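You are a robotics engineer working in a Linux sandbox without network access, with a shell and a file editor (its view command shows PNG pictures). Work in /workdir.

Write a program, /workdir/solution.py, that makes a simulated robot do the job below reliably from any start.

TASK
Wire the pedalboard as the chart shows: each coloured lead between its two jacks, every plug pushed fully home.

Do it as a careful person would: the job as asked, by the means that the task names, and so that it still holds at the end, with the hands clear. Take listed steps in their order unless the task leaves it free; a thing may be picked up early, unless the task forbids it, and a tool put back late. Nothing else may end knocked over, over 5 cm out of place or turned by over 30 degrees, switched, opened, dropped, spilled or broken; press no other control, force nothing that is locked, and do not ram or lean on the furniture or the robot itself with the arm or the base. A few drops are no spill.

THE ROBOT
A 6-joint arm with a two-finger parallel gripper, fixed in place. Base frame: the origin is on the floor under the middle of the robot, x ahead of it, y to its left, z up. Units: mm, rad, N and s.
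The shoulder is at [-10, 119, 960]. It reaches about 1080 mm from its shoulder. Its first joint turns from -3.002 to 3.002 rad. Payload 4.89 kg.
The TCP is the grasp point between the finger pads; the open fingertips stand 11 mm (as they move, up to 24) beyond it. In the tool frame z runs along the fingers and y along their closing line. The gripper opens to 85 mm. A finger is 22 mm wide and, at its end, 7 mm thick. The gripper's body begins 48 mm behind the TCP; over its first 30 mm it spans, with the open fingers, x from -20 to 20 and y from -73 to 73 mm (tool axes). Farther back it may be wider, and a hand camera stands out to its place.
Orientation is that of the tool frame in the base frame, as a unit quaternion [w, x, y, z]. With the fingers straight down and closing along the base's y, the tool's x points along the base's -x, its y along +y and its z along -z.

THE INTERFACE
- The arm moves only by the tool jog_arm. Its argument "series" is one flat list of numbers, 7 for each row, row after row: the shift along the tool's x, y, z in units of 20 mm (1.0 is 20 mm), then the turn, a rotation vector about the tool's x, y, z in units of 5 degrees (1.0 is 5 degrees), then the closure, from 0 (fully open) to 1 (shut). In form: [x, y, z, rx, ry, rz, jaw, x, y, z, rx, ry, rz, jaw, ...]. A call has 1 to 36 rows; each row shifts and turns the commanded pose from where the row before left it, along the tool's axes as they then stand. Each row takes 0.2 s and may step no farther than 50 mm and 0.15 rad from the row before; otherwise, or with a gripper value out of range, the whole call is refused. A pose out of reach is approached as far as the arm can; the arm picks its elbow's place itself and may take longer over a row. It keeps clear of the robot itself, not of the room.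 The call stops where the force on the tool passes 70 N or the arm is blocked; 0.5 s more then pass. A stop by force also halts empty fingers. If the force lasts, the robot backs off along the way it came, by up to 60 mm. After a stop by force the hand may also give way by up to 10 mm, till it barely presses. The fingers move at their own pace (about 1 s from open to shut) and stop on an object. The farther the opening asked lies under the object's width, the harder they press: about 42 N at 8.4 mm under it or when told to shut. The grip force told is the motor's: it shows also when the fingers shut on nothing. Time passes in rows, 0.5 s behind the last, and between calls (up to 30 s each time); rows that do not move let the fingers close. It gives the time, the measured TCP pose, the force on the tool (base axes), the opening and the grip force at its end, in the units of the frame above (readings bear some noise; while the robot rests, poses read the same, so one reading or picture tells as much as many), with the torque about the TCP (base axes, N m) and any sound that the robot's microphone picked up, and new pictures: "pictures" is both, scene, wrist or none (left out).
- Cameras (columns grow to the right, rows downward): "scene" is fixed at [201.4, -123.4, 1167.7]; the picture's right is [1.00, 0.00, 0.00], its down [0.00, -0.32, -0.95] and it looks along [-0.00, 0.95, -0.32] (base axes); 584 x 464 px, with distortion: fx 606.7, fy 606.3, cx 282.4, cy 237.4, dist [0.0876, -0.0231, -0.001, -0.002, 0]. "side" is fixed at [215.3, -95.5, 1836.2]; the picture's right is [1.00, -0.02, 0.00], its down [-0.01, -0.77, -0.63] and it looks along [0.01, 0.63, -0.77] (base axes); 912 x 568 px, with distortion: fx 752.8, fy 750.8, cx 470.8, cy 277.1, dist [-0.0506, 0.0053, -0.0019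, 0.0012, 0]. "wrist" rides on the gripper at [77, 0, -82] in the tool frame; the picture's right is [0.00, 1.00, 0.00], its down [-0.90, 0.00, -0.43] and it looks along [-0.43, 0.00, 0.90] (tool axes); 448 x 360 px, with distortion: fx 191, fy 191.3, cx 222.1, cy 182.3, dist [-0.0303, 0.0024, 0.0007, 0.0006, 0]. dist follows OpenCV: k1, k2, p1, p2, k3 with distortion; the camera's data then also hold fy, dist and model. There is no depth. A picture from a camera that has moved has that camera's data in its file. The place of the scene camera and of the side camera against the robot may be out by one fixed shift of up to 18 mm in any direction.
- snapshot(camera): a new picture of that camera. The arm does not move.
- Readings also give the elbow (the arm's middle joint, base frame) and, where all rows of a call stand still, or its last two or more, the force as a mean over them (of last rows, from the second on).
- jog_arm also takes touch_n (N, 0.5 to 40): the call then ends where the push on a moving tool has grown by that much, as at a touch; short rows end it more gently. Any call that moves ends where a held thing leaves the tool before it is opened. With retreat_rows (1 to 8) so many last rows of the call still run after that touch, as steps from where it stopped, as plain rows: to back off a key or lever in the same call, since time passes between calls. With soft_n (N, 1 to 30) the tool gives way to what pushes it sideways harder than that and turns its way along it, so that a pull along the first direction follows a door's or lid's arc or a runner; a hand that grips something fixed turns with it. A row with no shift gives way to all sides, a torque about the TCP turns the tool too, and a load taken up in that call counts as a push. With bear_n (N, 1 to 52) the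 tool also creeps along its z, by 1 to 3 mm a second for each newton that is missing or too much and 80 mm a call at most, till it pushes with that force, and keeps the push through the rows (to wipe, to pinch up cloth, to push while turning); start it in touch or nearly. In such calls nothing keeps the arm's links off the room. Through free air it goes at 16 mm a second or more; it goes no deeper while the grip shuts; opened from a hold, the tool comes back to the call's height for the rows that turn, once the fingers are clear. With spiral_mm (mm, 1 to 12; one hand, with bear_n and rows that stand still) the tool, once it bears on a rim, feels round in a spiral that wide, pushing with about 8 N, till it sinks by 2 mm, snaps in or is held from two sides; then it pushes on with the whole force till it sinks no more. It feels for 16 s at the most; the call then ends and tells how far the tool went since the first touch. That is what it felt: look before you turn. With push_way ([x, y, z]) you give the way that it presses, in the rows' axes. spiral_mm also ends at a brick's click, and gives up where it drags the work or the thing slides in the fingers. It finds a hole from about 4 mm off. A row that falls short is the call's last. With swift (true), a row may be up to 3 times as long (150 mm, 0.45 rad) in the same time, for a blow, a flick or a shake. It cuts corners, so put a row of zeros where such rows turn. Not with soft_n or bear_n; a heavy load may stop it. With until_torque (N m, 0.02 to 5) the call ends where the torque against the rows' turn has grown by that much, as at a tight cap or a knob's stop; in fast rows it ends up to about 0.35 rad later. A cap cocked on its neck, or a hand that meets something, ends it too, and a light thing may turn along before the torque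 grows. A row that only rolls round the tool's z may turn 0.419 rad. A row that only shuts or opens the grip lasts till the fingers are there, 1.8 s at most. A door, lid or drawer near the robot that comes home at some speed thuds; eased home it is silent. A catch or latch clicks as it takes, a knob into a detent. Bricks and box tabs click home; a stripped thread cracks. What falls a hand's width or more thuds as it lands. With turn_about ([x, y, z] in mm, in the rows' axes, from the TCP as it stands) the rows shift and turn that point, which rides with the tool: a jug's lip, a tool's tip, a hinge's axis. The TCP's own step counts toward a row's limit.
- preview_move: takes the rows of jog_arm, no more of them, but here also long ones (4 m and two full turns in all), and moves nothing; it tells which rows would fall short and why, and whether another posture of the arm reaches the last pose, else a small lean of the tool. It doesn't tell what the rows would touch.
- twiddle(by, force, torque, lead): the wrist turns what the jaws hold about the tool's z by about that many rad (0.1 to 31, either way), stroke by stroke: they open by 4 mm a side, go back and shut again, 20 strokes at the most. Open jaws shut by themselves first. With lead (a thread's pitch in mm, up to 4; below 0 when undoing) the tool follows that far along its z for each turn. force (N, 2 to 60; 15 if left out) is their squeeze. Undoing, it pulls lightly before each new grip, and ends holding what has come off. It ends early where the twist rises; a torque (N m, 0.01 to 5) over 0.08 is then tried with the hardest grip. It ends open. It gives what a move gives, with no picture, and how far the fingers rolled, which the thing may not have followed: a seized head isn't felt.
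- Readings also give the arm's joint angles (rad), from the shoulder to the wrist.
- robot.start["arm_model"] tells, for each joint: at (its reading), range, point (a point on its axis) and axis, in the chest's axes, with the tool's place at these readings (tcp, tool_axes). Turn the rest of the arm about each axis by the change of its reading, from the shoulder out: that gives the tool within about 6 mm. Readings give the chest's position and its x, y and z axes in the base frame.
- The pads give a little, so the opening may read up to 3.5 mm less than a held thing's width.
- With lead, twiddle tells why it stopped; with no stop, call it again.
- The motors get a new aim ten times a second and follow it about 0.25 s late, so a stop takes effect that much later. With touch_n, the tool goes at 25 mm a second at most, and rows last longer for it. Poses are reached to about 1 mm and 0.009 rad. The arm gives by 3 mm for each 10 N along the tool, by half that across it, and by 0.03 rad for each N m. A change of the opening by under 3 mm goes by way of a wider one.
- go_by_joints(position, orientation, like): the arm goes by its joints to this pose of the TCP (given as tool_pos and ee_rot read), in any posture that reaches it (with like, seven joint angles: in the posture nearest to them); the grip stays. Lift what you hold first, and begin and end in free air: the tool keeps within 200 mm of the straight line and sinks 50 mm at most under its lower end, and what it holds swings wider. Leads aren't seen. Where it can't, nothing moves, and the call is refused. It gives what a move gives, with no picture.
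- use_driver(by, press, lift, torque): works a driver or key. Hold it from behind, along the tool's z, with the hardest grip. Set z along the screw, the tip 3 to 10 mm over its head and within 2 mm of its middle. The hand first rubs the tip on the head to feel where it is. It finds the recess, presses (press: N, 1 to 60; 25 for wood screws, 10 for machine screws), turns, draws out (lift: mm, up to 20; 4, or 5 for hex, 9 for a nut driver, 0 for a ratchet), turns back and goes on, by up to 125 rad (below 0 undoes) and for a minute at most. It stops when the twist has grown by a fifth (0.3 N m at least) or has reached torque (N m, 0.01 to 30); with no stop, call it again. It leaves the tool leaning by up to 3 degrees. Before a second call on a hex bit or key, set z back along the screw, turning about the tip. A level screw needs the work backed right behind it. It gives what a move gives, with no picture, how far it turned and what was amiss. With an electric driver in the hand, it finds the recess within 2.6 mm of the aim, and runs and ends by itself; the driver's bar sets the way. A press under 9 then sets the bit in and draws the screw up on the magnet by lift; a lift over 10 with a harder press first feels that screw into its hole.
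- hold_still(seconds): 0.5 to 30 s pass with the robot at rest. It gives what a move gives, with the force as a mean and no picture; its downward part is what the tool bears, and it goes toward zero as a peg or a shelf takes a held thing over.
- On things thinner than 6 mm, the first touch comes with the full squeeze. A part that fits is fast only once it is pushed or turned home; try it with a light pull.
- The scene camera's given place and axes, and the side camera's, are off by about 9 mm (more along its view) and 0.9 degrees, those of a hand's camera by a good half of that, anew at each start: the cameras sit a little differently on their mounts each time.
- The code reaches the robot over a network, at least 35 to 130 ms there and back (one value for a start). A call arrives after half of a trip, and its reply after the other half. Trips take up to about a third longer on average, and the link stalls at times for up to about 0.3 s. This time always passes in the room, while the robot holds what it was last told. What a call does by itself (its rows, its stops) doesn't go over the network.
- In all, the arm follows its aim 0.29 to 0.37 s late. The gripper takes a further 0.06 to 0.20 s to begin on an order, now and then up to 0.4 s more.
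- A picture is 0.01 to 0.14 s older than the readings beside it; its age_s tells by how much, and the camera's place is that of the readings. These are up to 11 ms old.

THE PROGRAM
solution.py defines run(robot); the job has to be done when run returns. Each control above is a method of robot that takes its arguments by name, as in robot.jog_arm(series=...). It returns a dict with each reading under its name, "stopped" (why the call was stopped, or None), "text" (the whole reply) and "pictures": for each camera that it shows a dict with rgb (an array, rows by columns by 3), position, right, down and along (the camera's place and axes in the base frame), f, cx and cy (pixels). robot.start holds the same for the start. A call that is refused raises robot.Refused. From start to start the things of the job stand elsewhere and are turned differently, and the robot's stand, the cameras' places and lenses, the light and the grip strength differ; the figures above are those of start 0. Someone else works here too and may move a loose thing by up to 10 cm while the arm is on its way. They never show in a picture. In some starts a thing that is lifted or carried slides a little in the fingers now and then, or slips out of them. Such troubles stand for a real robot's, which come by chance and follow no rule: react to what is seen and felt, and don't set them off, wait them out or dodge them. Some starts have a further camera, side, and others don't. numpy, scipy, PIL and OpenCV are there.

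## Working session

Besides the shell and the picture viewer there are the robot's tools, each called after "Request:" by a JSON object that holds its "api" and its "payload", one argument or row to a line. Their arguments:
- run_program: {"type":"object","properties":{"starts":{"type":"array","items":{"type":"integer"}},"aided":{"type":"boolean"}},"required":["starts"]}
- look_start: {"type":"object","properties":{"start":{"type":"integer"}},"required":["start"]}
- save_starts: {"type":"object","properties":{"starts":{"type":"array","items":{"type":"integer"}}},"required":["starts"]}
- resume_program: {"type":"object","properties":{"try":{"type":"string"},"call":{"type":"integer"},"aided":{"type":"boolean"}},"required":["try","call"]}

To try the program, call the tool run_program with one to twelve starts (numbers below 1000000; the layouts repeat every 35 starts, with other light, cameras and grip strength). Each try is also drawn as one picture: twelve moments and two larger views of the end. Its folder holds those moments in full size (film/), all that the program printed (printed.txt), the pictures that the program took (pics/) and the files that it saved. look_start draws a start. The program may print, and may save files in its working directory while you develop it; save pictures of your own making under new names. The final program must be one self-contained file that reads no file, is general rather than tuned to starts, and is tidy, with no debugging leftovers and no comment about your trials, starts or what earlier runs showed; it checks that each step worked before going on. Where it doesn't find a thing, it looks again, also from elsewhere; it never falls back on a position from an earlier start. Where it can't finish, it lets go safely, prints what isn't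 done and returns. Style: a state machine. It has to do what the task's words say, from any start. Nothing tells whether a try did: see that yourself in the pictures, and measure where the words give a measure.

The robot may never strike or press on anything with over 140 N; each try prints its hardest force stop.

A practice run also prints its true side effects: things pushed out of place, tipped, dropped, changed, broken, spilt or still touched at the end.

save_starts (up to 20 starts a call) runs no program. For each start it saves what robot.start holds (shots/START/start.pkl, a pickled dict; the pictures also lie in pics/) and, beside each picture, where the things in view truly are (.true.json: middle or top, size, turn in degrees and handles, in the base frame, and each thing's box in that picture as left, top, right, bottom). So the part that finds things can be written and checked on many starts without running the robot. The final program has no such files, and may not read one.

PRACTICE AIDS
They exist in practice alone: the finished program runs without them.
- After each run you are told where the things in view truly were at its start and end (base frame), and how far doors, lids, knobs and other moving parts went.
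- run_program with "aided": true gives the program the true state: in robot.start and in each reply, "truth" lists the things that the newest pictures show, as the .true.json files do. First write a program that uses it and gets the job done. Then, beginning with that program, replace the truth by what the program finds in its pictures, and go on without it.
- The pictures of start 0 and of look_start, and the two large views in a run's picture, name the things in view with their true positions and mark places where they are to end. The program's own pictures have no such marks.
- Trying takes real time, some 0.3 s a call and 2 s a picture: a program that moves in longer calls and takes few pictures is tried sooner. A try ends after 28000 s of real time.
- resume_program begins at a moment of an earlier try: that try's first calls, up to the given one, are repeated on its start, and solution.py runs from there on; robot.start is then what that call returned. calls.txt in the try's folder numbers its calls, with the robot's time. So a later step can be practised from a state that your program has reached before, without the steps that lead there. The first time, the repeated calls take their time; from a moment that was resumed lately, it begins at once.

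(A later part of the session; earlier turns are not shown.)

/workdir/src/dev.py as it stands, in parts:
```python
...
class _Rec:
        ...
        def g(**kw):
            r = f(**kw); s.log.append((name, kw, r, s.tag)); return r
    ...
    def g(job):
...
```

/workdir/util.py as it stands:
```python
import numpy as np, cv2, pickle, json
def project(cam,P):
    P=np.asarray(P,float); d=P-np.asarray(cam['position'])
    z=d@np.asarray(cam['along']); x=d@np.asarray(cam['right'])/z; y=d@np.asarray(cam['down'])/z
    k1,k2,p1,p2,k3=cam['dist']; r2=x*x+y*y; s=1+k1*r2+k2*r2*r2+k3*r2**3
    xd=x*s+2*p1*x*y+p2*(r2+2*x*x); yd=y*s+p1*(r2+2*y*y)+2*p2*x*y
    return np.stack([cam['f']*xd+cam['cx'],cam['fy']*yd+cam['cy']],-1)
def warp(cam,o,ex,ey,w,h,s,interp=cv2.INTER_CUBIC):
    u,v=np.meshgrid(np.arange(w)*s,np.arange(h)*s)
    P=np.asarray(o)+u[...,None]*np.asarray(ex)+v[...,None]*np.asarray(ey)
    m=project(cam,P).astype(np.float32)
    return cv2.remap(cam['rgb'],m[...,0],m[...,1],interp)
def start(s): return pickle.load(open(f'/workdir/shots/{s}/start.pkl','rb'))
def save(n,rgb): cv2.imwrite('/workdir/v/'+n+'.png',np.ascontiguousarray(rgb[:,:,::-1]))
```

```bash
cd /workdir && cat > tr.sh <<'EOF'
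#!/bin/bash
# compact trace: only changed plugs in scans, one line per move
python - "$@" <<'PY'
import sys,re
for run in sys.argv[1].split(','):
    print('==',run); prev=[]; line=''; n0=int(sys.argv[2]) if len(sys.argv)>2 else 0
    def near(a,b):
        A,B=[list(map(int,re.findall(r'-?\d+',x))) for x in (a,b)]
        return a[0]==b[0] and max(abs(p-q) for p,q in zip(A,B))<=3
    out=[]
    for l in open(f'/workdir/runs/{run}/trace.txt'):
        m=re.match(r'\[(\d+)\] (\w+)>(\w+) ?(.*)',l)
        if not m: out.append(l.rstrip()); continue
        n,a,b,t=m.groups(); t=re.sub(r' +',' ',t).replace('[ ','[').replace(' ]',']').replace('. ',' ').replace('.]',']')
        if a=='scan':
            P=re.findall(r'\w\([^)]*\)',t); G=[g for g in t.split() if '=' in g]
            s=f"[{n}] S{len(P)}+{len(G)} "+' '.join(p for p in P if not any(near(p,q) for q in prev))+' '+' '.join(g for g in G if float(g.split('=')[1])>0.5); prev=P
            if int(n)>=n0: out.append(s)
        elif int(n)<n0 or not out: continue
        elif a=='choose': out[-1]+=' | '+(t.replace('tilt ','t').replace(' about 0','').replace(' about -0','').replace(' roll 0','').replace('open ','o').replace('cost ','c').replace('.0','') if b in('approach','grasp') else b)
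        elif a=='approach': out[-1]+='' if b=='grasp' else ' MOVED'
        elif a=='grasp':
            d=re.search(r'open (\S+) grip (\S+) dfront (.*)',t); out[-1]+=f" | G{d[1]} {d[3] if b!='release' else 'FAIL'}"
        elif a in('carry',): out[-1]+='' if b=='enter' else f' {a}>{b} {t}'
        elif a=='enter': out[-1]+=' | E'+re.search(r'calls (\d+)',t)[1]+('' if b=='press' else '>'+b)
        elif a=='press': out[-1]+=' P'+re.search(r'calls (\d+)',t)[1]+' '+re.search(r'tip \[\S+ (\S+)',t)[1]+(' snap' if 'snap' in t else ' NOSNAP')+('' if b=='release' else '>'+b)
        elif a not in('locate','survey','lay','release','park'): out[-1]+=f' {a}>{b} {t}'
    print('\n'.join(out))
PY
EOF
./tr.sh 009_start16,009_start7,009_start2,009_start4
```

```text
== 009_start16
[36] S8+0 y(-53,-73,6,h-20,p0) y(5,-101,6,h-22,p0) w(75,-79,6,h-26,p0) w(129,-107,6,h-27,p0) b(204,-107,7,h-32,p0) b(255,-139,7,h-32,p0) r(-152,-113,7,h35,p0) r(-101,-81,7,h36,p0)  | r(-152,-113,7,h35,p0) -> [-240 -105 -35] t20 o25 c3 slide [12 9] | G13.7 [-0.5 0 0.4]
[73] S8+0 r(-246,-115,7,h17,p0) r(-118,-92,7,h-20,p0)  | r(-118,-92,7,h-20,p0) -> [-180 -75 -35] t20 o25 c0 | G14.1 [0.6 -0 -0.7]
[109] S8+0 r(-247,-113,7,h21,p0) r(-186,-87,7,h11,p0)  | y(-52,-73,6,h-19,p0) -> DRIVE 9V t20 o22 c0 | G11.0 [-0.5 -0 -0.2] | E3 P2 10.5 snap
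[149] S7+1 y(5,-97,6,h-50,p0)  | y(5,-97,6,h-50,p0) -> POWER 1 t20 o22 c0 | G10.7 [1.2 -0 -0.4] | E2 P2 9.9 snap
[188] S6+2   | w(75,-79,6,h-27,p0) -> POWER 3 t20 o22 c0 | G10.7 [0.5 0 0.8] | E4 P2 10.3 snap
[229] S5+3 w(133,-104,6,h-49,p0)  | w(133,-104,6,h-49,p0) -> ECHO 9V t20 o22 c0 | G10.9 [0.1 -0 0.9] | E3 P2 10.1 snap
[270] S4+4   | b(204,-107,7,h-32,p0) -> ECHO OUT t8 o25 c42 | G14.0 [-0.2 -0 0.5] | E3 P2 30.7 snap
[310] S3+5 b(261,-134,7,h-64,p0)  | b(261,-134,7,h-64,p0) -> AMP IN t20 roll -10 o25 c0 | G14.1 [1.3 -0 -0.7] | E3 P2 30.7 snap
[349] S2+6   | r(-186,-87,7,h12,p0) -> ECHO IN t20 o25 c0 | G14.0 [-0.3 -0 0.7] | E4 P2 30.6 snap
[390] S1+7 r(-90,-130,7,h75,p0)  | r(-90,-130,7,h75,p0) -> DRIVE OUT t8 o25 c115 slide [21 -37] | G13.8 [0.3 0 3.3] | E2 P2 30.6 snap
[431] S1+7 y(-259,-29,49,h-115,p27)  | y(-259,-29,49,h-115,p27) -> DRIVE 9V t20 o22 c0 MOVED
[452] S1+7 y(-143,-26,6,h26,p0)  | y(-143,-26,6,h26,p0) -> DRIVE 9V t26 o22 c3 | G10.7 [0.2 -0 0.3] | E4 P2 10.7 snap
[493] S0+8   | park
== 009_start7
[36] S5+0 y(19,-122,6,h30,p0) w(113,-64,6,h-32,p0) w(140,-85,6,h-20,p0) r(-209,-100,7,h27,p0) r(-155,-73,7,h27,p0)  | scan
[54] S8+0 y(-37,-141,6,h30,p0) b(212,-125,7,h-22,p0) b(268,-147,7,h-22,p0)  | y(-37,-141,6,h30,p0) -> DRIVE 9V t8 o22 c264 slide [26 15] | G11.0 [1.1 -0 0.7] | E46>put_back put_back>lay 
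[142] S5+0 y(23,-76,6,h-15,p0) w(113,-64,6,h-66,p0) w(130,-98,6,h-51,p0)  | scan
[160] S8+0 y(-93,-111,6,h19,p0) b(212,-125,7,h-21,p0) b(268,-147,7,h-21,p0)  | y(-93,-111,6,h19,p0) -> DRIVE 9V t20 o22 c0 | G10.7 [0.6 -0 0.4] | E5 P2 10.4 snap
[203] S5+1 y(32,-74,6,h-35,p0) w(128,-99,6,h-58,p0)  | y(32,-74,6,h-35,p0) -> POWER 1 t20 o17 c7 | G10.8 [2 0 1.2] | E2 P2 9.9 snap
[243] S4+2 w(94,-64,6,h-81,p0) w(100,-105,6,h-73,p0)  | w(94,-64,6,h-81,p0) -> POWER 3 t20 o22 c0 | G10.7 [-0.3 -0 0.4] | E3 P2 10.2 snap
[284] S3+3 w(98,-110,6,h-63,p0)  | w(98,-110,6,h-63,p0) -> ECHO 9V t20 o22 c0 | G10.9 [-0 -0 1] | E2 P2 10.4 snap
[323] S2+4   | scan
[341] S4+4 b(212,-125,7,h-22,p0) b(268,-147,7,h-22,p0)  | b(212,-125,7,h-22,p0) -> ECHO OUT t38 o20 c196 | G14.0 [0.4 -0 0.1] | E5 P2 30 snap
[383] S2+5   | scan
[401] S3+5 b(273,-139,7,h-67,p0)  | b(273,-139,7,h-67,p0) -> AMP IN t38 o25 c263 slide [6 -14] | G13.8 [0.9 -0 -0.8] | E3 P2 29.7 snap
[444] S2+6   | r(-155,-73,7,h26,p0) -> ECHO IN t20 o25 c0 | G14.0 [-0.2 -0 -0.2] | E3 P2 29.8 snap
[484] S0+7   | scan
[502] S0+7   | scan
[520] S0+7   | park
== 009_start2
[36] S6+0 y(-40,-82,6,h3,p0) y(20,-80,6,h3,p0) w(79,-143,6,h28,p0) w(133,-116,6,h28,p0) r(-164,-73,7,h4,p0) r(-105,-68,7,h5,p0)  | r(-164,-73,7,h4,p0) -> [-240 -75 -35] t20 o25 c0 | G14.1 [-1 0 -0.1]
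[74] S6+0 r(-244,-86,7,h14,p0) r(-112,-69,7,h-22,p0)  | r(-112,-69,7,h-22,p0) -> [-180 -75 -35] t20 o25 c0 | G13.9 [0.7 -0 -0.7]
[111] S6+0 r(-245,-86,7,h10,p0) r(-184,-87,7,h1,p0)  | y(-40,-82,6,h3,p0) -> DRIVE 9V t20 o22 c0 | G11.0 [0.9 0 -0.1] | E3 P2 10.1 snap
[152] S5+1 y(17,-75,6,h-44,p0)  | y(17,-75,6,h-44,p0) -> POWER 1 t20 o22 c0 | G10.6 [0.2 0 0.1] | E4 P2 10.4 snap
[195] S5+2 b(214,-162,7,h30,p0)  | w(79,-143,6,h28,p0) -> POWER 3 t8 o22 c14 | G10.9 [1.3 0 0.5] | E5 P2 11.2 snap
[237] S3+3 w(146,-94,6,h-46,p0)  | w(146,-94,6,h-46,p0) -> ECHO 9V t20 o22 c0 | G10.8 [1.3 -0 0.2] | E6 P2 10.3 snap
[280] S2+4   | scan
[298] S2+4   | scan
[316] S3+4 b(213,-161,7,h30,p0)  | park
== 009_start4
[36] S6+0 y(-37,-84,6,h-1,p0) y(23,-86,6,h-1,p0) w(111,-53,6,h1,p0) w(171,-54,6,h1,p0) r(-175,-104,7,h15,p0) r(-118,-89,7,h15,p0)  | r(-175,-104,7,h15,p0) -> [-240 -90 -35] t20 o25 c0 | G14.2 [-0.5 -0 1.3]
[72] S6+0 r(-244,-102,7,h10,p0) r(-124,-88,7,h-21,p0)  | r(-124,-88,7,h-21,p0) -> [-180 -75 -35] t20 o25 c0 | G14.0 [-1 0 0]
[107] S6+0 r(-245,-101,7,h14,p0) r(-185,-91,7,h5,p0)  | y(-37,-84,6,h-1,p0) -> DRIVE 9V t20 o22 c0 | G10.9 [-0.2 0 -0.5] | E3 P2 12.3 snap
[148] S5+1 y(23,-82,6,h-50,p0)  | y(23,-82,6,h-50,p0) -> POWER 1 t20 o22 c0 | G10.8 [-0.3 -0 0.6] | E3 P2 12 snap
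[188] S4+2   | w(111,-53,6,h1,p0) -> POWER 3 t20 o22 c0 | G10.8 [0.1 -0 -0.3] | E3 P2 11.9 snap
[230] S3+3 w(169,-53,6,h-37,p0)  | w(169,-53,6,h-37,p0) -> ECHO 9V t20 o22 c0 | G10.9 [1.5 0 -0.2] | E2 P2 11.2 snap
[270] S2+4   | scan
[288] S2+4   | scan
[306] S3+4 b(263,-58,7,h2,p0)  | park
```

```bash
cd /workdir && wc -l src/*.py lib.py && cat src/a_core.py
```

```text
  333 src/a_core.py
   93 src/b_board.py
  217 src/c_leads.py
  178 src/d_plan.py
   39 src/dev.py
  292 src/e_job.py
   60 src/x1.py
   26 src/x2.py
   69 lib.py
 1307 total
"""Wires the pedalboard: every lead between the two jacks that the chart gives it.

Lengths are in mm, angles in rad, forces in N, places in the robot's base frame unless said otherwise.
"""
from collections import Counter
from dataclasses import dataclass, replace
from enum import Enum, auto

import cv2
import numpy as np
from scipy import ndimage
from scipy.optimize import least_squares
from scipy.spatial.transform import Rotation

UP = np.array([0.0, 0.0, 1.0])
FULL_OPENING = 85.0
deg = np.radians


# ---------------------------------------------------------------------------------------------- the things

@dataclass(frozen=True)
class Make:
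    """A kind of plug: a metal pin, a coloured handle and a black strain relief, in a row."""
    pin: float
    pin_radius: float
    radius: float
    ring: float                 # outer radius of the ring around a jack that takes it
    handle: float = 26.0
    relief: float = 10.0
    relief_radius: float = 3.2


PATCH = Make(pin=30.0, pin_radius=3.2, radius=7.0, ring=8.0)
POWER = Make(pin=10.0, pin_radius=2.75, radius=5.5, ring=5.7)

# Board frame: the origin is the jack POWER 2; x runs right along the row of jacks, y into the devices, z up.
JACKS = {
    "DRIVE IN": (-157.0, PATCH), "DRIVE 9V": (-121.0, POWER), "DRIVE OUT": (-85.0, PATCH),
    "POWER 1": (-32.0, POWER), "POWER 2": (0.0, POWER), "POWER 3": (32.0, POWER),
    "ECHO IN": (85.0, PATCH), "ECHO 9V": (121.0, POWER), "ECHO OUT": (157.0, PATCH),
    "AMP IN": (226.0, PATCH), "AMP LINE": (282.0, PATCH),
}
CHART = {
    "yellow": ("DRIVE 9V", "POWER 1"),
    "white": ("POWER 3", "ECHO 9V"),
    "blue": ("ECHO OUT", "AMP IN"),
    "red": ("DRIVE OUT", "ECHO IN"),
}
MAKES = {colour: JACKS[ends[0]][1] for colour, ends in CHART.items()}
LEAD_AT = {jack: colour for colour, ends in CHART.items() for jack in ends}
JACK_HEIGHT = 42.0                                  # over the table
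PEDAL_MIDDLES = np.array([[-121.0, 42.0, 4.0], [121.0, 42.0, 4.0]])     # DRIVE (orange), ECHO (purple)


class Trouble(Exception):
    """The job cannot go on."""


# ---------------------------------------------------------------------------------------------- geometry

def turn(vector):
    return Rotation.from_rotvec(vector).as_matrix()


def level(heading):
    return np.array([np.cos(heading), np.sin(heading), 0.0])


def wrap(angle):
    return (angle + np.pi) % (2 * np.pi) - np.pi


@dataclass(frozen=True)
class Pose:
    """A pose of the TCP. The fingers point down, leaning by tilt toward the heading, with the camera
    behind them; then the hand is rolled about the heading."""
    place: np.ndarray
    heading: float
    tilt: float = 0.0
    roll: float = 0.0

    @property
    def axes(self):
        ahead = level(self.heading)
        z = ahead * np.sin(self.tilt) - UP * np.cos(self.tilt)
        x = -ahead * np.cos(self.tilt) - UP * np.sin(self.tilt)
        return turn(ahead * self.roll) @ np.column_stack([x, np.cross(z, x), z])

    def shifted(self, by):
        return replace(self, place=self.place + by)

    def carrying(self, tool_point, to):
        """The same attitude, with a point of the tool frame at the given place."""
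        return replace(self, place=to - self.axes @ tool_point)

    def toward(self, other, part):
        return Pose(*(a + (b - a) * part for a, b in zip(vars(self).values(), vars(other).values())))


@dataclass
class Board:
    origin: np.ndarray
    yaw: float

    @property
    def axes(self):
        return turn(UP * self.yaw)

    @property
    def heading(self):
        """The way in which the plugs go in."""
        return self.yaw + np.pi / 2

    @property
    def table(self):
        return self.origin[2] - JACK_HEIGHT

    def to_base(self, points):
        return self.origin + np.asarray(points, float) @ self.axes.T

    def from_base(self, points):
        return (np.asarray(points, float) - self.origin) @ self.axes

    def jack(self, name):
        return self.to_base([JACKS[name][0], 0.0, 0.0])


class View:
    """A picture with its camera. The mount (shift, then turn, in the camera's axes) corrects its given pose."""

    def __init__(self, picture, mount=np.zeros(6)):
        self.picture = picture
        self.rgb = np.asarray(picture["rgb"])
        given = np.column_stack([picture["right"], picture["down"], picture["along"]])
        self.place = np.asarray(picture["position"], float) + given @ mount[:3]
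        self.axes = given @ turn(mount[3:])
        self.lens = np.array([[picture["f"], 0, picture["cx"]],
                              [0, picture.get("fy", picture["f"]), picture["cy"]], [0, 0, 1]])
        self.dist = np.array(picture.get("dist", np.zeros(5)), float)
        self.free = np.ones(self.rgb.shape[:2], np.float32)

    def mask_gripper(self, place, axes, opening):
        """Marks the pixels that the gripper takes up."""
        for side in (-1, 1):
            corners = [[[way * half, side * y, z] for y in (inner, outer) for way in (-1, 1)]
                       for z, inner, outer, half in finger_sections(opening)]
            pixels = self.project(place + np.array(corners) @ axes.T).round().astype(np.int32)
            for near, far in zip(pixels, pixels[1:]):
                cv2.fillConvexPoly(self.free, cv2.convexHull(np.vstack([near, far])), 0.0)
        self.free = cv2.erode(self.free, np.ones((3, 3)))

    def project(self, points):
        seen = (np.asarray(points, float) - self.place) @ self.axes
        depth = np.maximum(seen[..., 2], 1.0)
        x, y = np.clip(seen[..., 0] / depth, -2, 2), np.clip(seen[..., 1] / depth, -2, 2)
        k1, k2, p1, p2, k3 = self.dist
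        r2 = x * x + y * y
        scale = 1 + r2 * (k1 + r2 * (k2 + r2 * k3))
        x, y = (x * scale + 2 * p1 * x * y + p2 * (r2 + 2 * x * x),
                y * scale + 2 * p2 * x * y + p1 * (r2 + 2 * y * y))
        return np.stack([x, y], -1) * np.diag(self.lens)[:2] + self.lens[:2, 2]

    def rays(self, pixels):
        flat = cv2.undistortPoints(np.float64(pixels).reshape(-1, 1, 2), self.lens, self.dist).reshape(-1, 2)
        return np.column_stack([flat, np.ones(len(flat))]) @ self.axes.T

    def sample(self, image, points, smooth=cv2.INTER_LINEAR):
        """The image's values at points in space; zero where they fall outside the picture."""
        pixels = self.project(points).astype(np.float32)
        count = pixels.size // 2
        padded = np.resize(pixels, (count // 1024 + 1, 1024, 2))
        values = cv2.remap(image, padded, None, smooth)
        return values.reshape(-1, *image.shape[2:])[:count].reshape(pixels.shape[:-1] + image.shape[2:])

    def pixel_size(self, points):
        return (np.asarray(points) - self.place) @ self.axes[:, 2] / self.lens[0, 0]


def grid(centre, across, along, half_across, half_along, step):
    """Points of a plane; columns run across and rows along."""
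    a, b = np.meshgrid(np.arange(-round(half_across / step), round(half_across / step) + 1) * step,
                       np.arange(-round(half_along / step), round(half_along / step) + 1) * step)
    return centre + a[..., None] * across + b[..., None] * along


# ---------------------------------------------------------------------------------------------- the arm

class Kinematics:
    """Tells which poses the arm reaches in the posture that it starts in."""

    def __init__(self, start):
        model, chest = start["arm_model"], np.array(start["chest position"])
        used = [i for i, axis in enumerate(model["axis"]) if np.any(axis)]
        self.zero = np.array(model["at"])[used]
        self.limits = np.array(model["range"])[used]
        self.points = np.array(model["point"])[used] + chest
        self.spins = np.array(model["axis"])[used]
        self.spins /= np.linalg.norm(self.spins, axis=1, keepdims=True)
        self.tcp = np.array(model["tcp"]) + chest
        self.tool = np.array(model["tool_axes"]).T
        self.heading = np.arctan2(-self.tool[1, 0], -self.tool[0, 0])

    def bearing(self, place):
        return np.arctan2(place[1] - self.points[0, 1], place[0] - self.points[0, 0])

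    def forward(self, joints):
        axes, shift, points, spins = np.eye(3), np.zeros(3), [], []
        for point, spin, step in zip(self.points, self.spins, turn(self.spins * (joints - self.zero)[:, None])):
            points.append(axes @ point + shift)
            spins.append(axes @ spin)
            shift, axes = shift + axes @ (point - step @ point), axes @ step
        return axes @ self.tcp + shift, axes @ self.tool, np.array(points), np.array(spins)

    def solve(self, pose):
        swing = wrap(self.bearing(pose.place) - self.bearing(self.tcp))
        joints = self.zero + [swing, 0.4, -0.2, 0.2, 0, swing - (pose.heading - self.heading)]
        goal = pose.axes
        for _ in range(30):
            place, axes, points, spins = self.forward(joints)
            miss = np.r_[pose.place - place, 300 * Rotation.from_matrix(goal @ axes.T).as_rotvec()]
            if np.linalg.norm(miss) < 0.2:
                return joints, points
            slopes = np.vstack([np.cross(spins, place - points).T, 300 * spins.T])
            step = slopes.T @ np.linalg.solve(slopes @ slopes.T + 25 * np.eye(6), miss)
            joints = joints + step * min(1.0, 0.4 / np.abs(step).max())
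            joints[2] = max(joints[2], 0.1)
        return None, None

    def reaches(self, pose, table):
        """True if the pose leaves room to the joints' ends, a bent elbow and the wrist well over the table."""
        joints, points = self.solve(pose)
        return (joints is not None and joints[2] > 0.33 and abs(np.sin(joints[4])) > 0.25
                and np.all(joints > self.limits[:, 0] + 0.08) and np.all(joints < self.limits[:, 1] - 0.08)
                and points[3:, 2].min() > table + 90)


def finger_sections(opening):
    """The gripper's right half in the tool frame, from the fingertip back: z, inner y, outer y, half of x."""
    gap, tip = opening / 2, 24.3 - 13.3 * (opening / FULL_OPENING) ** 2.6
    return np.array([[tip, gap, gap + 7.5, 11], [tip - 8, gap, gap + 8, 11], [tip - 14, gap, gap + 14, 11],
                     [tip - 38, gap, gap + 17, 12], [tip - 52, gap * 0.9, gap + 32, 19],
                     [-48, 0, max(58, gap + 32), 20], [-78, 0, 73, 20]])


class Hand:
    """Moves the gripper by poses of the base frame, and takes its pictures."""

    def __init__(self, robot):
        self.robot = robot
        self.reply = robot.start
        self.mount = np.zeros(6)
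        self.closure = 0.0
        self.aim, self.aim_axes = self.place, self.axes
        self.pose = Pose(self.place, np.arctan2(-self.axes[1, 0], -self.axes[0, 0]))
        self.sounds = ""
        camera = View(robot.start["pictures"]["wrist"])
        self.camera_offset = (camera.place - self.place) @ camera.axes

    @property
    def place(self):
        return np.array(self.reply["tool_pos"], float)

    @property
    def axes(self):
        w, x, y, z = self.reply["ee_rot"]
        return Rotation.from_quat([x, y, z, w]).as_matrix()

    @property
    def force(self):
        return np.array(self.reply["wrist_force"], float)

    @property
    def opening(self):
        return self.reply["opening"]

    def follow(self, waypoints, **options):
        """Runs through (place, axes) waypoints, one to a row. False if a touch or a block ended it."""
        for first in range(0, len(waypoints), 36):
            series = []
            for place, axes in waypoints[first:first + 36]:
                spin = Rotation.from_matrix(self.aim_axes.T @ axes).as_rotvec()
                series += [*(self.aim_axes.T @ (place - self.aim) / 20), *(spin / deg(5)), self.closure]
                self.aim, self.aim_axes = place, axes
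            self.reply = self.robot.jog_arm(series=[round(float(x), 6) for x in series], **options)
            self.sounds += " ".join(line for line in self.reply["text"].splitlines() if "heard" in line)
            if self.reply["stopped"] or "now the measured one" in self.reply["text"]:
                self.aim, self.aim_axes = self.place, self.axes
                self.pose = replace(self.pose, place=self.place)
                return False
        return True

    def go(self, goal, step=35.0, rest=0, **options):
        """A straight move, of step mm a row at the most, with so many rows of rest at its end."""
        start = replace(self.pose, place=self.aim)
        swing = abs(goal.heading - start.heading) + abs(goal.tilt - start.tilt) + abs(goal.roll - start.roll)
        rows = int(max(1, np.ceil(np.linalg.norm(goal.place - start.place) / step), np.ceil(swing / 0.12)))
        poses = [start.toward(goal, (i + 1) / rows) for i in range(rows)] + [goal] * rest
        self.pose = goal
        if self.follow([(pose.place, pose.axes) for pose in poses], **options):
            return True
        self.pose = replace(min([start] + poses, key=lambda pose: np.abs(pose.axes - self.axes).sum()),
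                            place=self.place)
        return False

    def shift(self, by, step=35.0, rest=0, **options):
        """A straight move without a turn."""
        rows = int(max(1, np.ceil(np.linalg.norm(by) / step)))
        places = [self.aim + by * min(1, (i + 1) / rows) for i in range(rows + rest)]
        self.pose = self.pose.shifted(by)
        return self.follow([(place, self.aim_axes) for place in places], **options)

    def settle(self, place, tolerance, free=np.zeros(3)):
        """Corrects the hand's place by its readings until it is within the tolerance, but for a free direction."""
        for _ in range(4):
            miss = place - self.place
            miss -= free * (miss @ free)
            if np.abs(miss).max() < tolerance:
                break
            self.shift(miss)

    def grip(self, opening):
        self.closure = float(np.clip(1 - opening / FULL_OPENING, 0, 1))
        self.follow([(self.aim, self.aim_axes)] * 3)

    def look(self):
        """A picture of the hand's camera, whose place is reckoned from that of the TCP."""
        picture = self.robot.snapshot(camera="wrist")["pictures"]["wrist"]
        view = View({**picture, "position": self.place + View(picture).axes @ self.camera_offset}, self.mount)
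        view.mask_gripper(self.place, self.axes, self.opening)
        return view
```

```bash
cd /workdir && cat src/b_board.py src/c_leads.py
```

```text
# ---------------------------------------------------------------------------------------------- finding the board

def largest_blob(mask):
    """The middle of the mask's largest patch, or None."""
    mask = cv2.morphologyEx(mask.astype(np.uint8), cv2.MORPH_OPEN, np.ones((3, 3)))
    mask = cv2.morphologyEx(mask, cv2.MORPH_CLOSE, np.ones((5, 5)))
    outlines = cv2.findContours(mask, cv2.RETR_EXTERNAL, cv2.CHAIN_APPROX_SIMPLE)[0]
    if not outlines:
        return None
    moments = cv2.moments(cv2.convexHull(max(outlines, key=cv2.contourArea)))
    return np.array([moments["m10"], moments["m01"]]) / moments["m00"] if moments["m00"] > 250 else None


def sight_board(view):
    """The board's rough pose, from the orange and the purple pedal, which stand level at a known distance."""
    hue, saturation, value = cv2.split(cv2.cvtColor(cv2.GaussianBlur(view.rgb, (0, 0), 1), cv2.COLOR_RGB2HSV))
    pixels = [largest_blob((hue >= 7) & (hue <= 16) & (saturation > 195) & (value > 60)),
              largest_blob((hue >= 125) & (hue <= 162) & (saturation > 90) & (value > 25))]
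    if pixels[0] is None or pixels[1] is None:
        return None
    rays = view.rays(pixels)
    if rays[:, 2].max() > -0.1:
        return None
    rays /= -rays[:, 2:]
    span = rays[1] - rays[0]
    pedals = view.place + rays * np.ptp(PEDAL_MIDDLES[:, 0]) / np.linalg.norm(span)
    yaw = np.arctan2(span[1], span[0])
    return Board(pedals.mean(0) - turn(UP * yaw) @ PEDAL_MIDDLES.mean(0), yaw)


def ring_scores(view, board, make, middle, half_width, half_height, step):
    """How much each point of a stretch of the devices' front looks like a jack: a dark hole in a pale ring."""
    reach = make.ring - 0.7
    spot = np.linalg.norm(grid(np.zeros(3), np.eye(3)[0], np.eye(3)[1], reach, reach, step), axis=-1)
    pattern = np.clip((spot - make.pin_radius - 0.3) / 1.6 + 0.5, 0, 1).astype(np.float32)
    inside = (spot <= reach).astype(np.float32)
    pattern = (pattern - np.average(pattern, weights=inside)) * inside
    pale = view.rgb.min(axis=2).astype(np.float32)
    rim = len(spot) // 2 * step
    front = view.sample(pale, grid(board.to_base(middle), board.axes[:, 0], UP, half_width + rim,
                                   half_height + rim, step), smooth=cv2.INTER_CUBIC)
    match, total, squares = (cv2.matchTemplate(image, kernel, cv2.TM_CCORR) for image, kernel in
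                             ((front, pattern), (front, inside), (front * front, inside)))
    spread = np.maximum(squares - total * total / inside.sum(), 0) + 9 * inside.sum()
    return match / np.sqrt(spread * (pattern ** 2).sum())


def align_board(view, board):
    """Searches near a rough pose of the board for the one in which the row of jacks fits the picture."""
    best, found = 0.0, None
    for swing in deg(np.arange(-6, 6.1, 2)):
        for depth in np.arange(-30, 31, 6.0):
            trial = Board(board.to_base([0, depth, 0]), board.yaw + swing)
            scores = {make: np.maximum(ring_scores(view, trial, make, [60, 0, 0], 270, 45, 1.0), 0) ** 2
                      for make in (PATCH, POWER)}
            scores = {make: cv2.dilate(score, np.ones((3, 3))) for make, score in scores.items()}
            total = sum(scores[make][:, round(x) + 170:round(x) + 251] for x, make in JACKS.values())
            row, column = np.unravel_index(total.argmax(), total.shape)
            if total.max() > best:
                best, found = total.max(), Board(trial.to_base([column - 40, 0, row - 45]), trial.yaw)
    return found if best > 3.0 else None


def find_jacks(view, board, slack):
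    """The pixel of each jack that shows plainly within slack mm of where it is expected."""
    step, found = 0.25, {}
    for name, (x, make) in JACKS.items():
        scores = ring_scores(view, board, make, [x, 0, 0], slack, slack, step)
        row, column = np.unravel_index(scores.argmax(), scores.shape)
        if scores.max() < 0.8 or min(row, column) == 0 or max(row, column) == len(scores) - 1:
            continue
        offset = [(i + (line[0] - line[2]) / (2 * (line[0] - 2 * line[1] + line[2]))) * step - slack
                  for i, line in ((column, scores[row, column - 1:column + 2]), (row, scores[row - 1:row + 2, column]))]
        found[name] = view.project(board.to_base([x + offset[0], 0, offset[1]]))
    return found


def calibrate(sightings, board, mount):
    """Fits the board's pose and the camera's mount to (picture, jack pixels) pairs. Gives both, and the
    usual misfit in pixels."""
    def misfits(x):
        trial = Board(x[:3], x[3])
        return np.concatenate([(View(picture, x[4:]).project([trial.jack(name) for name in jacks])
                                - list(jacks.values())).ravel() for picture, jacks in sightings if jacks])

    def residuals(x):
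        return np.r_[misfits(x) / 0.25, x[4:7] / 6.0, x[7:] / deg(0.7)]

    x = least_squares(residuals, np.r_[board.origin, board.yaw, mount], loss="soft_l1",
                      x_scale=[1, 1, 1, 0.005, 1, 1, 1, 0.005, 0.005, 0.005]).x
    return Board(x[:3], x[3]), x[4:], np.median(np.abs(misfits(x)))


# ---------------------------------------------------------------------------------------------- finding the leads

def ramp(values, zero, one):
    return np.clip((values - zero) / (one - zero), 0, 1)


class Sight:
    """A view with maps, from 0 to 1, of each lead's colour and of black. Colours are judged against the table's."""

    def __init__(self, view, board):
        self.view = view
        red, green, blue = cv2.split(np.log(cv2.GaussianBlur(view.rgb.astype(np.float32), (0, 0), 0.6) + 4))
        spots = grid(board.to_base([50, -140, -JACK_HEIGHT]), board.axes[:, 0], board.axes[:, 1], 330, 110, 4)
        table = view.sample(cv2.merge([red - green, blue - green, green, view.free]), spots)
        table = np.median(table[table[..., 3] > 0.99], axis=0)
        warm, cool = red - green - table[0], blue - green - table[1]
        around = np.log(cv2.medianBlur(view.rgb[..., 1].copy(), 51).astype(np.float32) + 4)
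        light = green - np.clip(around, table[2] - 0.5, table[2] + 0.3)
        bluish = ramp(cool - 2 * warm, 0.8, 1.5) * ramp(warm, -0.15, -0.3)
        self.maps = {
            "red": ramp(warm, 0.15, 0.6) * ramp(cool, -0.55, -0.3) * ramp(cool, 0.8, 0.55),
            "blue": bluish,
            "yellow": ramp(cool, -0.2, -0.65) * ramp(warm, 0.25, 0.12) * ramp(light, -1.1, -0.7),
            "white": ramp(cool - warm, 0.2, 0.42) * ramp(light, -0.45, -0.1) * (1 - cv2.dilate(bluish, np.ones((3, 3)))),
        }
        self.black = ramp(light, -0.5, -1.0) * ramp(warm, 0.3, 0.1)


@dataclass(frozen=True)
class Plug:
    colour: str
    front: np.ndarray           # the middle of the handle's front face
    heading: float              # where the pin points
    pitch: float = 0.0          # by how much it points up

    @property
    def make(self):
        return MAKES[self.colour]

    @property
    def way(self):
        return level(self.heading) * np.cos(self.pitch) + UP * np.sin(self.pitch)

    @property
    def middle(self):
        return self.front - self.way * self.make.handle / 2

    def distance(self, points):
        """Of points from the axis, between the pin's tip and the first stretch of cable."""
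        along = np.clip((points - self.front) @ self.way, -50, self.make.pin)
        return np.linalg.norm(points - self.front - np.outer(along, self.way), axis=1)

    def changed(self, by):
        """The plug moved along, to the left and up, then turned and pitched about its handle's middle."""
        turned = replace(self, heading=self.heading + by[3], pitch=self.pitch + by[4])
        middle = self.middle + by[0] * self.way + by[1] * level(self.heading + np.pi / 2) + by[2] * UP
        return replace(turned, front=middle + turned.way * self.make.handle / 2)


class Likeness:
    """Compares drawings of a plug with the pixels around the place where it is thought to be."""

    def __init__(self, plug, sights, ahead=4):
        parts = []
        for sight in sights:
            view, mask = sight.view, np.zeros(sight.black.shape, np.uint8)
            ends = view.project([plug.front + ahead * plug.way, plug.front - 34 * plug.way]).round().astype(int)
            size = view.pixel_size(plug.middle)
            if size > 0.2 and view.sample(view.free, plug.middle) > 0.5:
                cv2.line(mask, tuple(ends[0]), tuple(ends[1]), 1, round(2 * (plug.make.radius + 4) / size))
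                rows, columns = np.nonzero(mask * view.free)
                rays = view.rays(np.column_stack([columns, rows]))
                parts.append(np.column_stack([
                    np.tile(view.place, (len(rows), 1)), rays / np.linalg.norm(rays, axis=1, keepdims=True),
                    np.full(len(rows), size), sight.maps[plug.colour][rows, columns], sight.black[rows, columns],
                    sum(tint[rows, columns] for colour, tint in sight.maps.items() if colour != plug.colour)]))
        self.views = len(parts)
        data = np.vstack(parts) if parts else np.zeros((0, 10))
        self.eyes, self.rays = data[:, :3], data[:, 3:6]
        self.size, self.colour, self.black, other = data[:, 6:].T
        self.weight = 1 - ramp(other, 0.5, 0.9)         # another lead may hide the plug

    def draw(self, plug):
        """How much of each pixel shows the handle, the relief, and things of uncertain look (pin and cable)."""
        make, offset = plug.make, self.eyes - plug.front
        cosine = self.rays @ plug.way
        sine = np.sqrt(np.maximum(1 - cosine ** 2, 1e-3))
        aside = np.abs(np.sum(offset * np.cross(self.rays, plug.way), axis=1)) / sine
        along = (offset @ plug.way - cosine * np.sum(offset * self.rays, axis=1)) / sine ** 2

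        def cylinder(rear, front, radius):
            bulge = np.abs(cosine) * np.sqrt(np.maximum(radius ** 2 - aside ** 2, 0))
            inside = np.minimum(radius - aside, np.minimum(along - rear, front - along) * sine + bulge)
            return np.clip(0.5 + inside / (2 * self.size), 0, 1)

        rear = -make.handle - make.relief
        handle, pin = cylinder(-make.handle, 0, make.radius), cylinder(0, make.pin, make.pin_radius + 0.5)
        relief, cable = cylinder(rear, -make.handle, make.relief_radius), cylinder(rear - 20, rear, 3.5)
        behind = cosine > 0
        return (handle * np.where(behind, 1 - relief, 1), relief * np.where(behind, 1, 1 - handle),
                np.maximum(pin * np.where(behind, 1 - handle, 1), cable * np.where(behind, 1, 1 - relief)))

    def misfits(self, plug):
        handle, relief, unsure = self.draw(plug)
        return np.r_[self.weight * (self.colour - handle) * (1 - unsure),
                     self.weight * 0.7 * (relief * (1 - self.black) + handle * self.black)]

    def fit(self, plug, free=(0, 1, 2, 3, 4)):
        """The best pose near the given one, where only these of Plug.changed's five values are free."""
        steps = np.diag([1, 1, 1, 0.06, 0.06])[list(free)]
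        x = least_squares(lambda x: self.misfits(plug.changed((x - 1) @ steps)), np.ones(len(free)),
                          loss="soft_l1", f_scale=0.3, diff_step=0.05, max_nfev=15).x
        return plug.changed((x - 1) @ steps)

    def overlap(self, plug):
        """From 0 to 1: how well the handle and the patch of its colour cover each other."""
        handle, _, unsure = self.draw(plug)
        colour = self.colour * (1 - unsure)
        return self.weight @ np.minimum(handle, colour) / max(self.weight @ np.maximum(handle, colour), 1)

    def blackness(self, plug):
        relief = self.draw(plug)[1] * self.weight
        return relief @ self.black / max(relief.sum(), 1)


def fit_plug(plug, sights, table):
    """The pose near the given one that fits the pictures best, and a score from 0 to 1, which is low unless
    a black relief and a cable follow the handle. A plug that may as well lie flat is taken to do so."""
    for _ in range(2):
        likeness = Likeness(plug, sights)
        if likeness.views < 2:
            return plug, 0.0
        plug = likeness.fit(plug)
    flat = likeness.fit(plug.changed([0, 0, table + plug.make.radius - plug.middle[2], 0, -plug.pitch]), (0, 1, 3))
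    if likeness.overlap(flat) > likeness.overlap(plug) - 0.025 or plug.middle[2] < flat.middle[2] - 0.5:
        plug = flat
    cable = plug.front - np.outer([39, 42], plug.way)
    seen = sum(sight.view.sample(sight.view.free, cable).sum() for sight in sights)
    follows = sum(sight.view.sample(sight.maps[plug.colour] * sight.view.free, cable).sum() for sight in sights)
    return plug, likeness.overlap(plug) * ramp(likeness.blackness(plug), -0.1, 0.4) * ramp(follows / max(seen, 1), 0, 0.4)


def lead_clouds(sights, board):
    """For each colour, the points over the table that the pictures agree to be part of that lead."""
    floor = grid(board.to_base([35, -156, -JACK_HEIGHT]), board.axes[:, 0], board.axes[:, 1], 365, 144, 2.0)
    space = floor + np.arange(2, 81, 2)[:, None, None, None] * UP
    points, kept = space.reshape(-1, 3), np.arange(space.size // 3)
    for sight in sights:
        bare = sum(sight.maps.values()) + sight.black < 0.3
        kept = kept[sight.view.sample(sight.view.free * bare, points[kept]) < 0.7]
    seen = sum(sight.view.sample(sight.view.free, points[kept]) for sight in sights)
    shares = np.array([sum(sight.view.sample(sight.maps[colour] * sight.view.free, points[kept]) for sight in sights)
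                       for colour in CHART]) / np.maximum(seen, 1)
    sure = (seen > 1.5) & (shares.max(axis=0) > 0.45)
    kept, colours = kept[sure], shares.argmax(axis=0)[sure]

    # A small patch that floats by itself is a chance overlap of different things.
    filled = np.zeros(space.shape[:3], bool)
    filled.flat[kept] = True
    patches, _ = ndimage.label(ndimage.maximum_filter(filled, 3))
    real = np.array([False] + [box[0].start < 3 or max(side.stop - side.start for side in box) > 25
                               for box in ndimage.find_objects(patches)])[patches.flat[kept]]
    return {colour: points[kept[real & (colours == i)]] for i, colour in enumerate(CHART)}


def guess_plug(colour, middle, sights):
    """The pose of a handle near this place in which a relief and a cable follow it best."""
    poses = [Plug(colour, middle, heading, pitch) for heading in deg(np.arange(0, 360, 10))
             for pitch in deg([-60, -40, -20, 0, 20])]
    poses = [replace(plug, front=middle + plug.way * ahead) for plug in poses for ahead in (7, 10, 13, 16, 19)]
    stops = np.array([-3, -9, -17, -23, -41, -44, -30, -32, -34])
    points = np.array([plug.front + np.outer(stops, plug.way) for plug in poses])
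    total = sum(sight.view.sample(sight.maps[colour], points[:, :6]).sum(axis=1)
                + sight.view.sample(sight.black, points[:, 6:]).sum(axis=1) for sight in sights)
    return poses[total.argmax()]


def find_plugs(colour, cloud, sights, table):
    """The plugs of this colour, the likeliest first, sought where its cloud is as thick as a handle."""
    radius, thickness, seen = MAKES[colour].radius, 0, 0
    for sight in sights:
        depth = cv2.distanceTransform(np.uint8(sight.maps[colour] > 0.5), cv2.DIST_L2, 5) - 0.5
        free = sight.view.sample(sight.view.free, cloud)
        thickness += free * np.minimum(sight.view.sample(depth, cloud) * sight.view.pixel_size(cloud) / radius, 1.2)
        seen += free
    thickness, found = thickness / np.maximum(seen, 1), []
    for _ in range(6):
        if len(cloud) == 0 or thickness.max() < 0.5:
            break
        near = np.linalg.norm(cloud - cloud[thickness.argmax()], axis=1) < 14
        middle = np.average(cloud[near], axis=0, weights=np.maximum(thickness[near] - 0.45, 0))
        plug, score = fit_plug(guess_plug(colour, middle, sights), sights, table)
        thickness[near] = 0
        if score > 0.38 and all(np.linalg.norm(plug.middle - other.middle) > 8 for other, _ in found):
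            thickness[np.linalg.norm(cloud - plug.middle, axis=1) < 14] = 0
            found.append((plug, score))
    return [plug for plug, _ in sorted(found, key=lambda pair: -pair[1])]


def seat_gap(colour, jack, board, sights):
    """How far a plug of this colour stands out of the jack, told by its relief; None if it holds no such plug."""
    gaps = np.arange(-3, MAKES[colour].pin + 0.1, 0.25)
    plugs = [Plug(colour, board.jack(jack) - gap * level(board.heading), board.heading) for gap in gaps]
    stops = np.r_[np.arange(-23, -16.9), np.arange(-35, -27.9), np.arange(-42, -36.9)]
    points = np.array([plug.front + np.outer(stops, plug.way) for plug in plugs])
    total = seen = 0
    for sight in sights:
        free = sight.view.sample(sight.view.free, points).min(axis=1)
        tint = sight.view.sample(sight.maps[colour], points)
        total += free * (tint[:, :7].mean(axis=1) + tint[:, 15:].mean(axis=1) - 2 * tint[:, 7:15].mean(axis=1)) / 2
        seen += free
    scores = total / np.maximum(seen, 1.5)
    if scores.max() < 0.35:
        return None
    plug = plugs[scores.argmax()].changed([-1.8, 0, 0, 0, 0])
    plug = Likeness(plug, sights, ahead=-18).fit(plug, (0, 1))
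    return -board.from_base(plug.front)[1]
```

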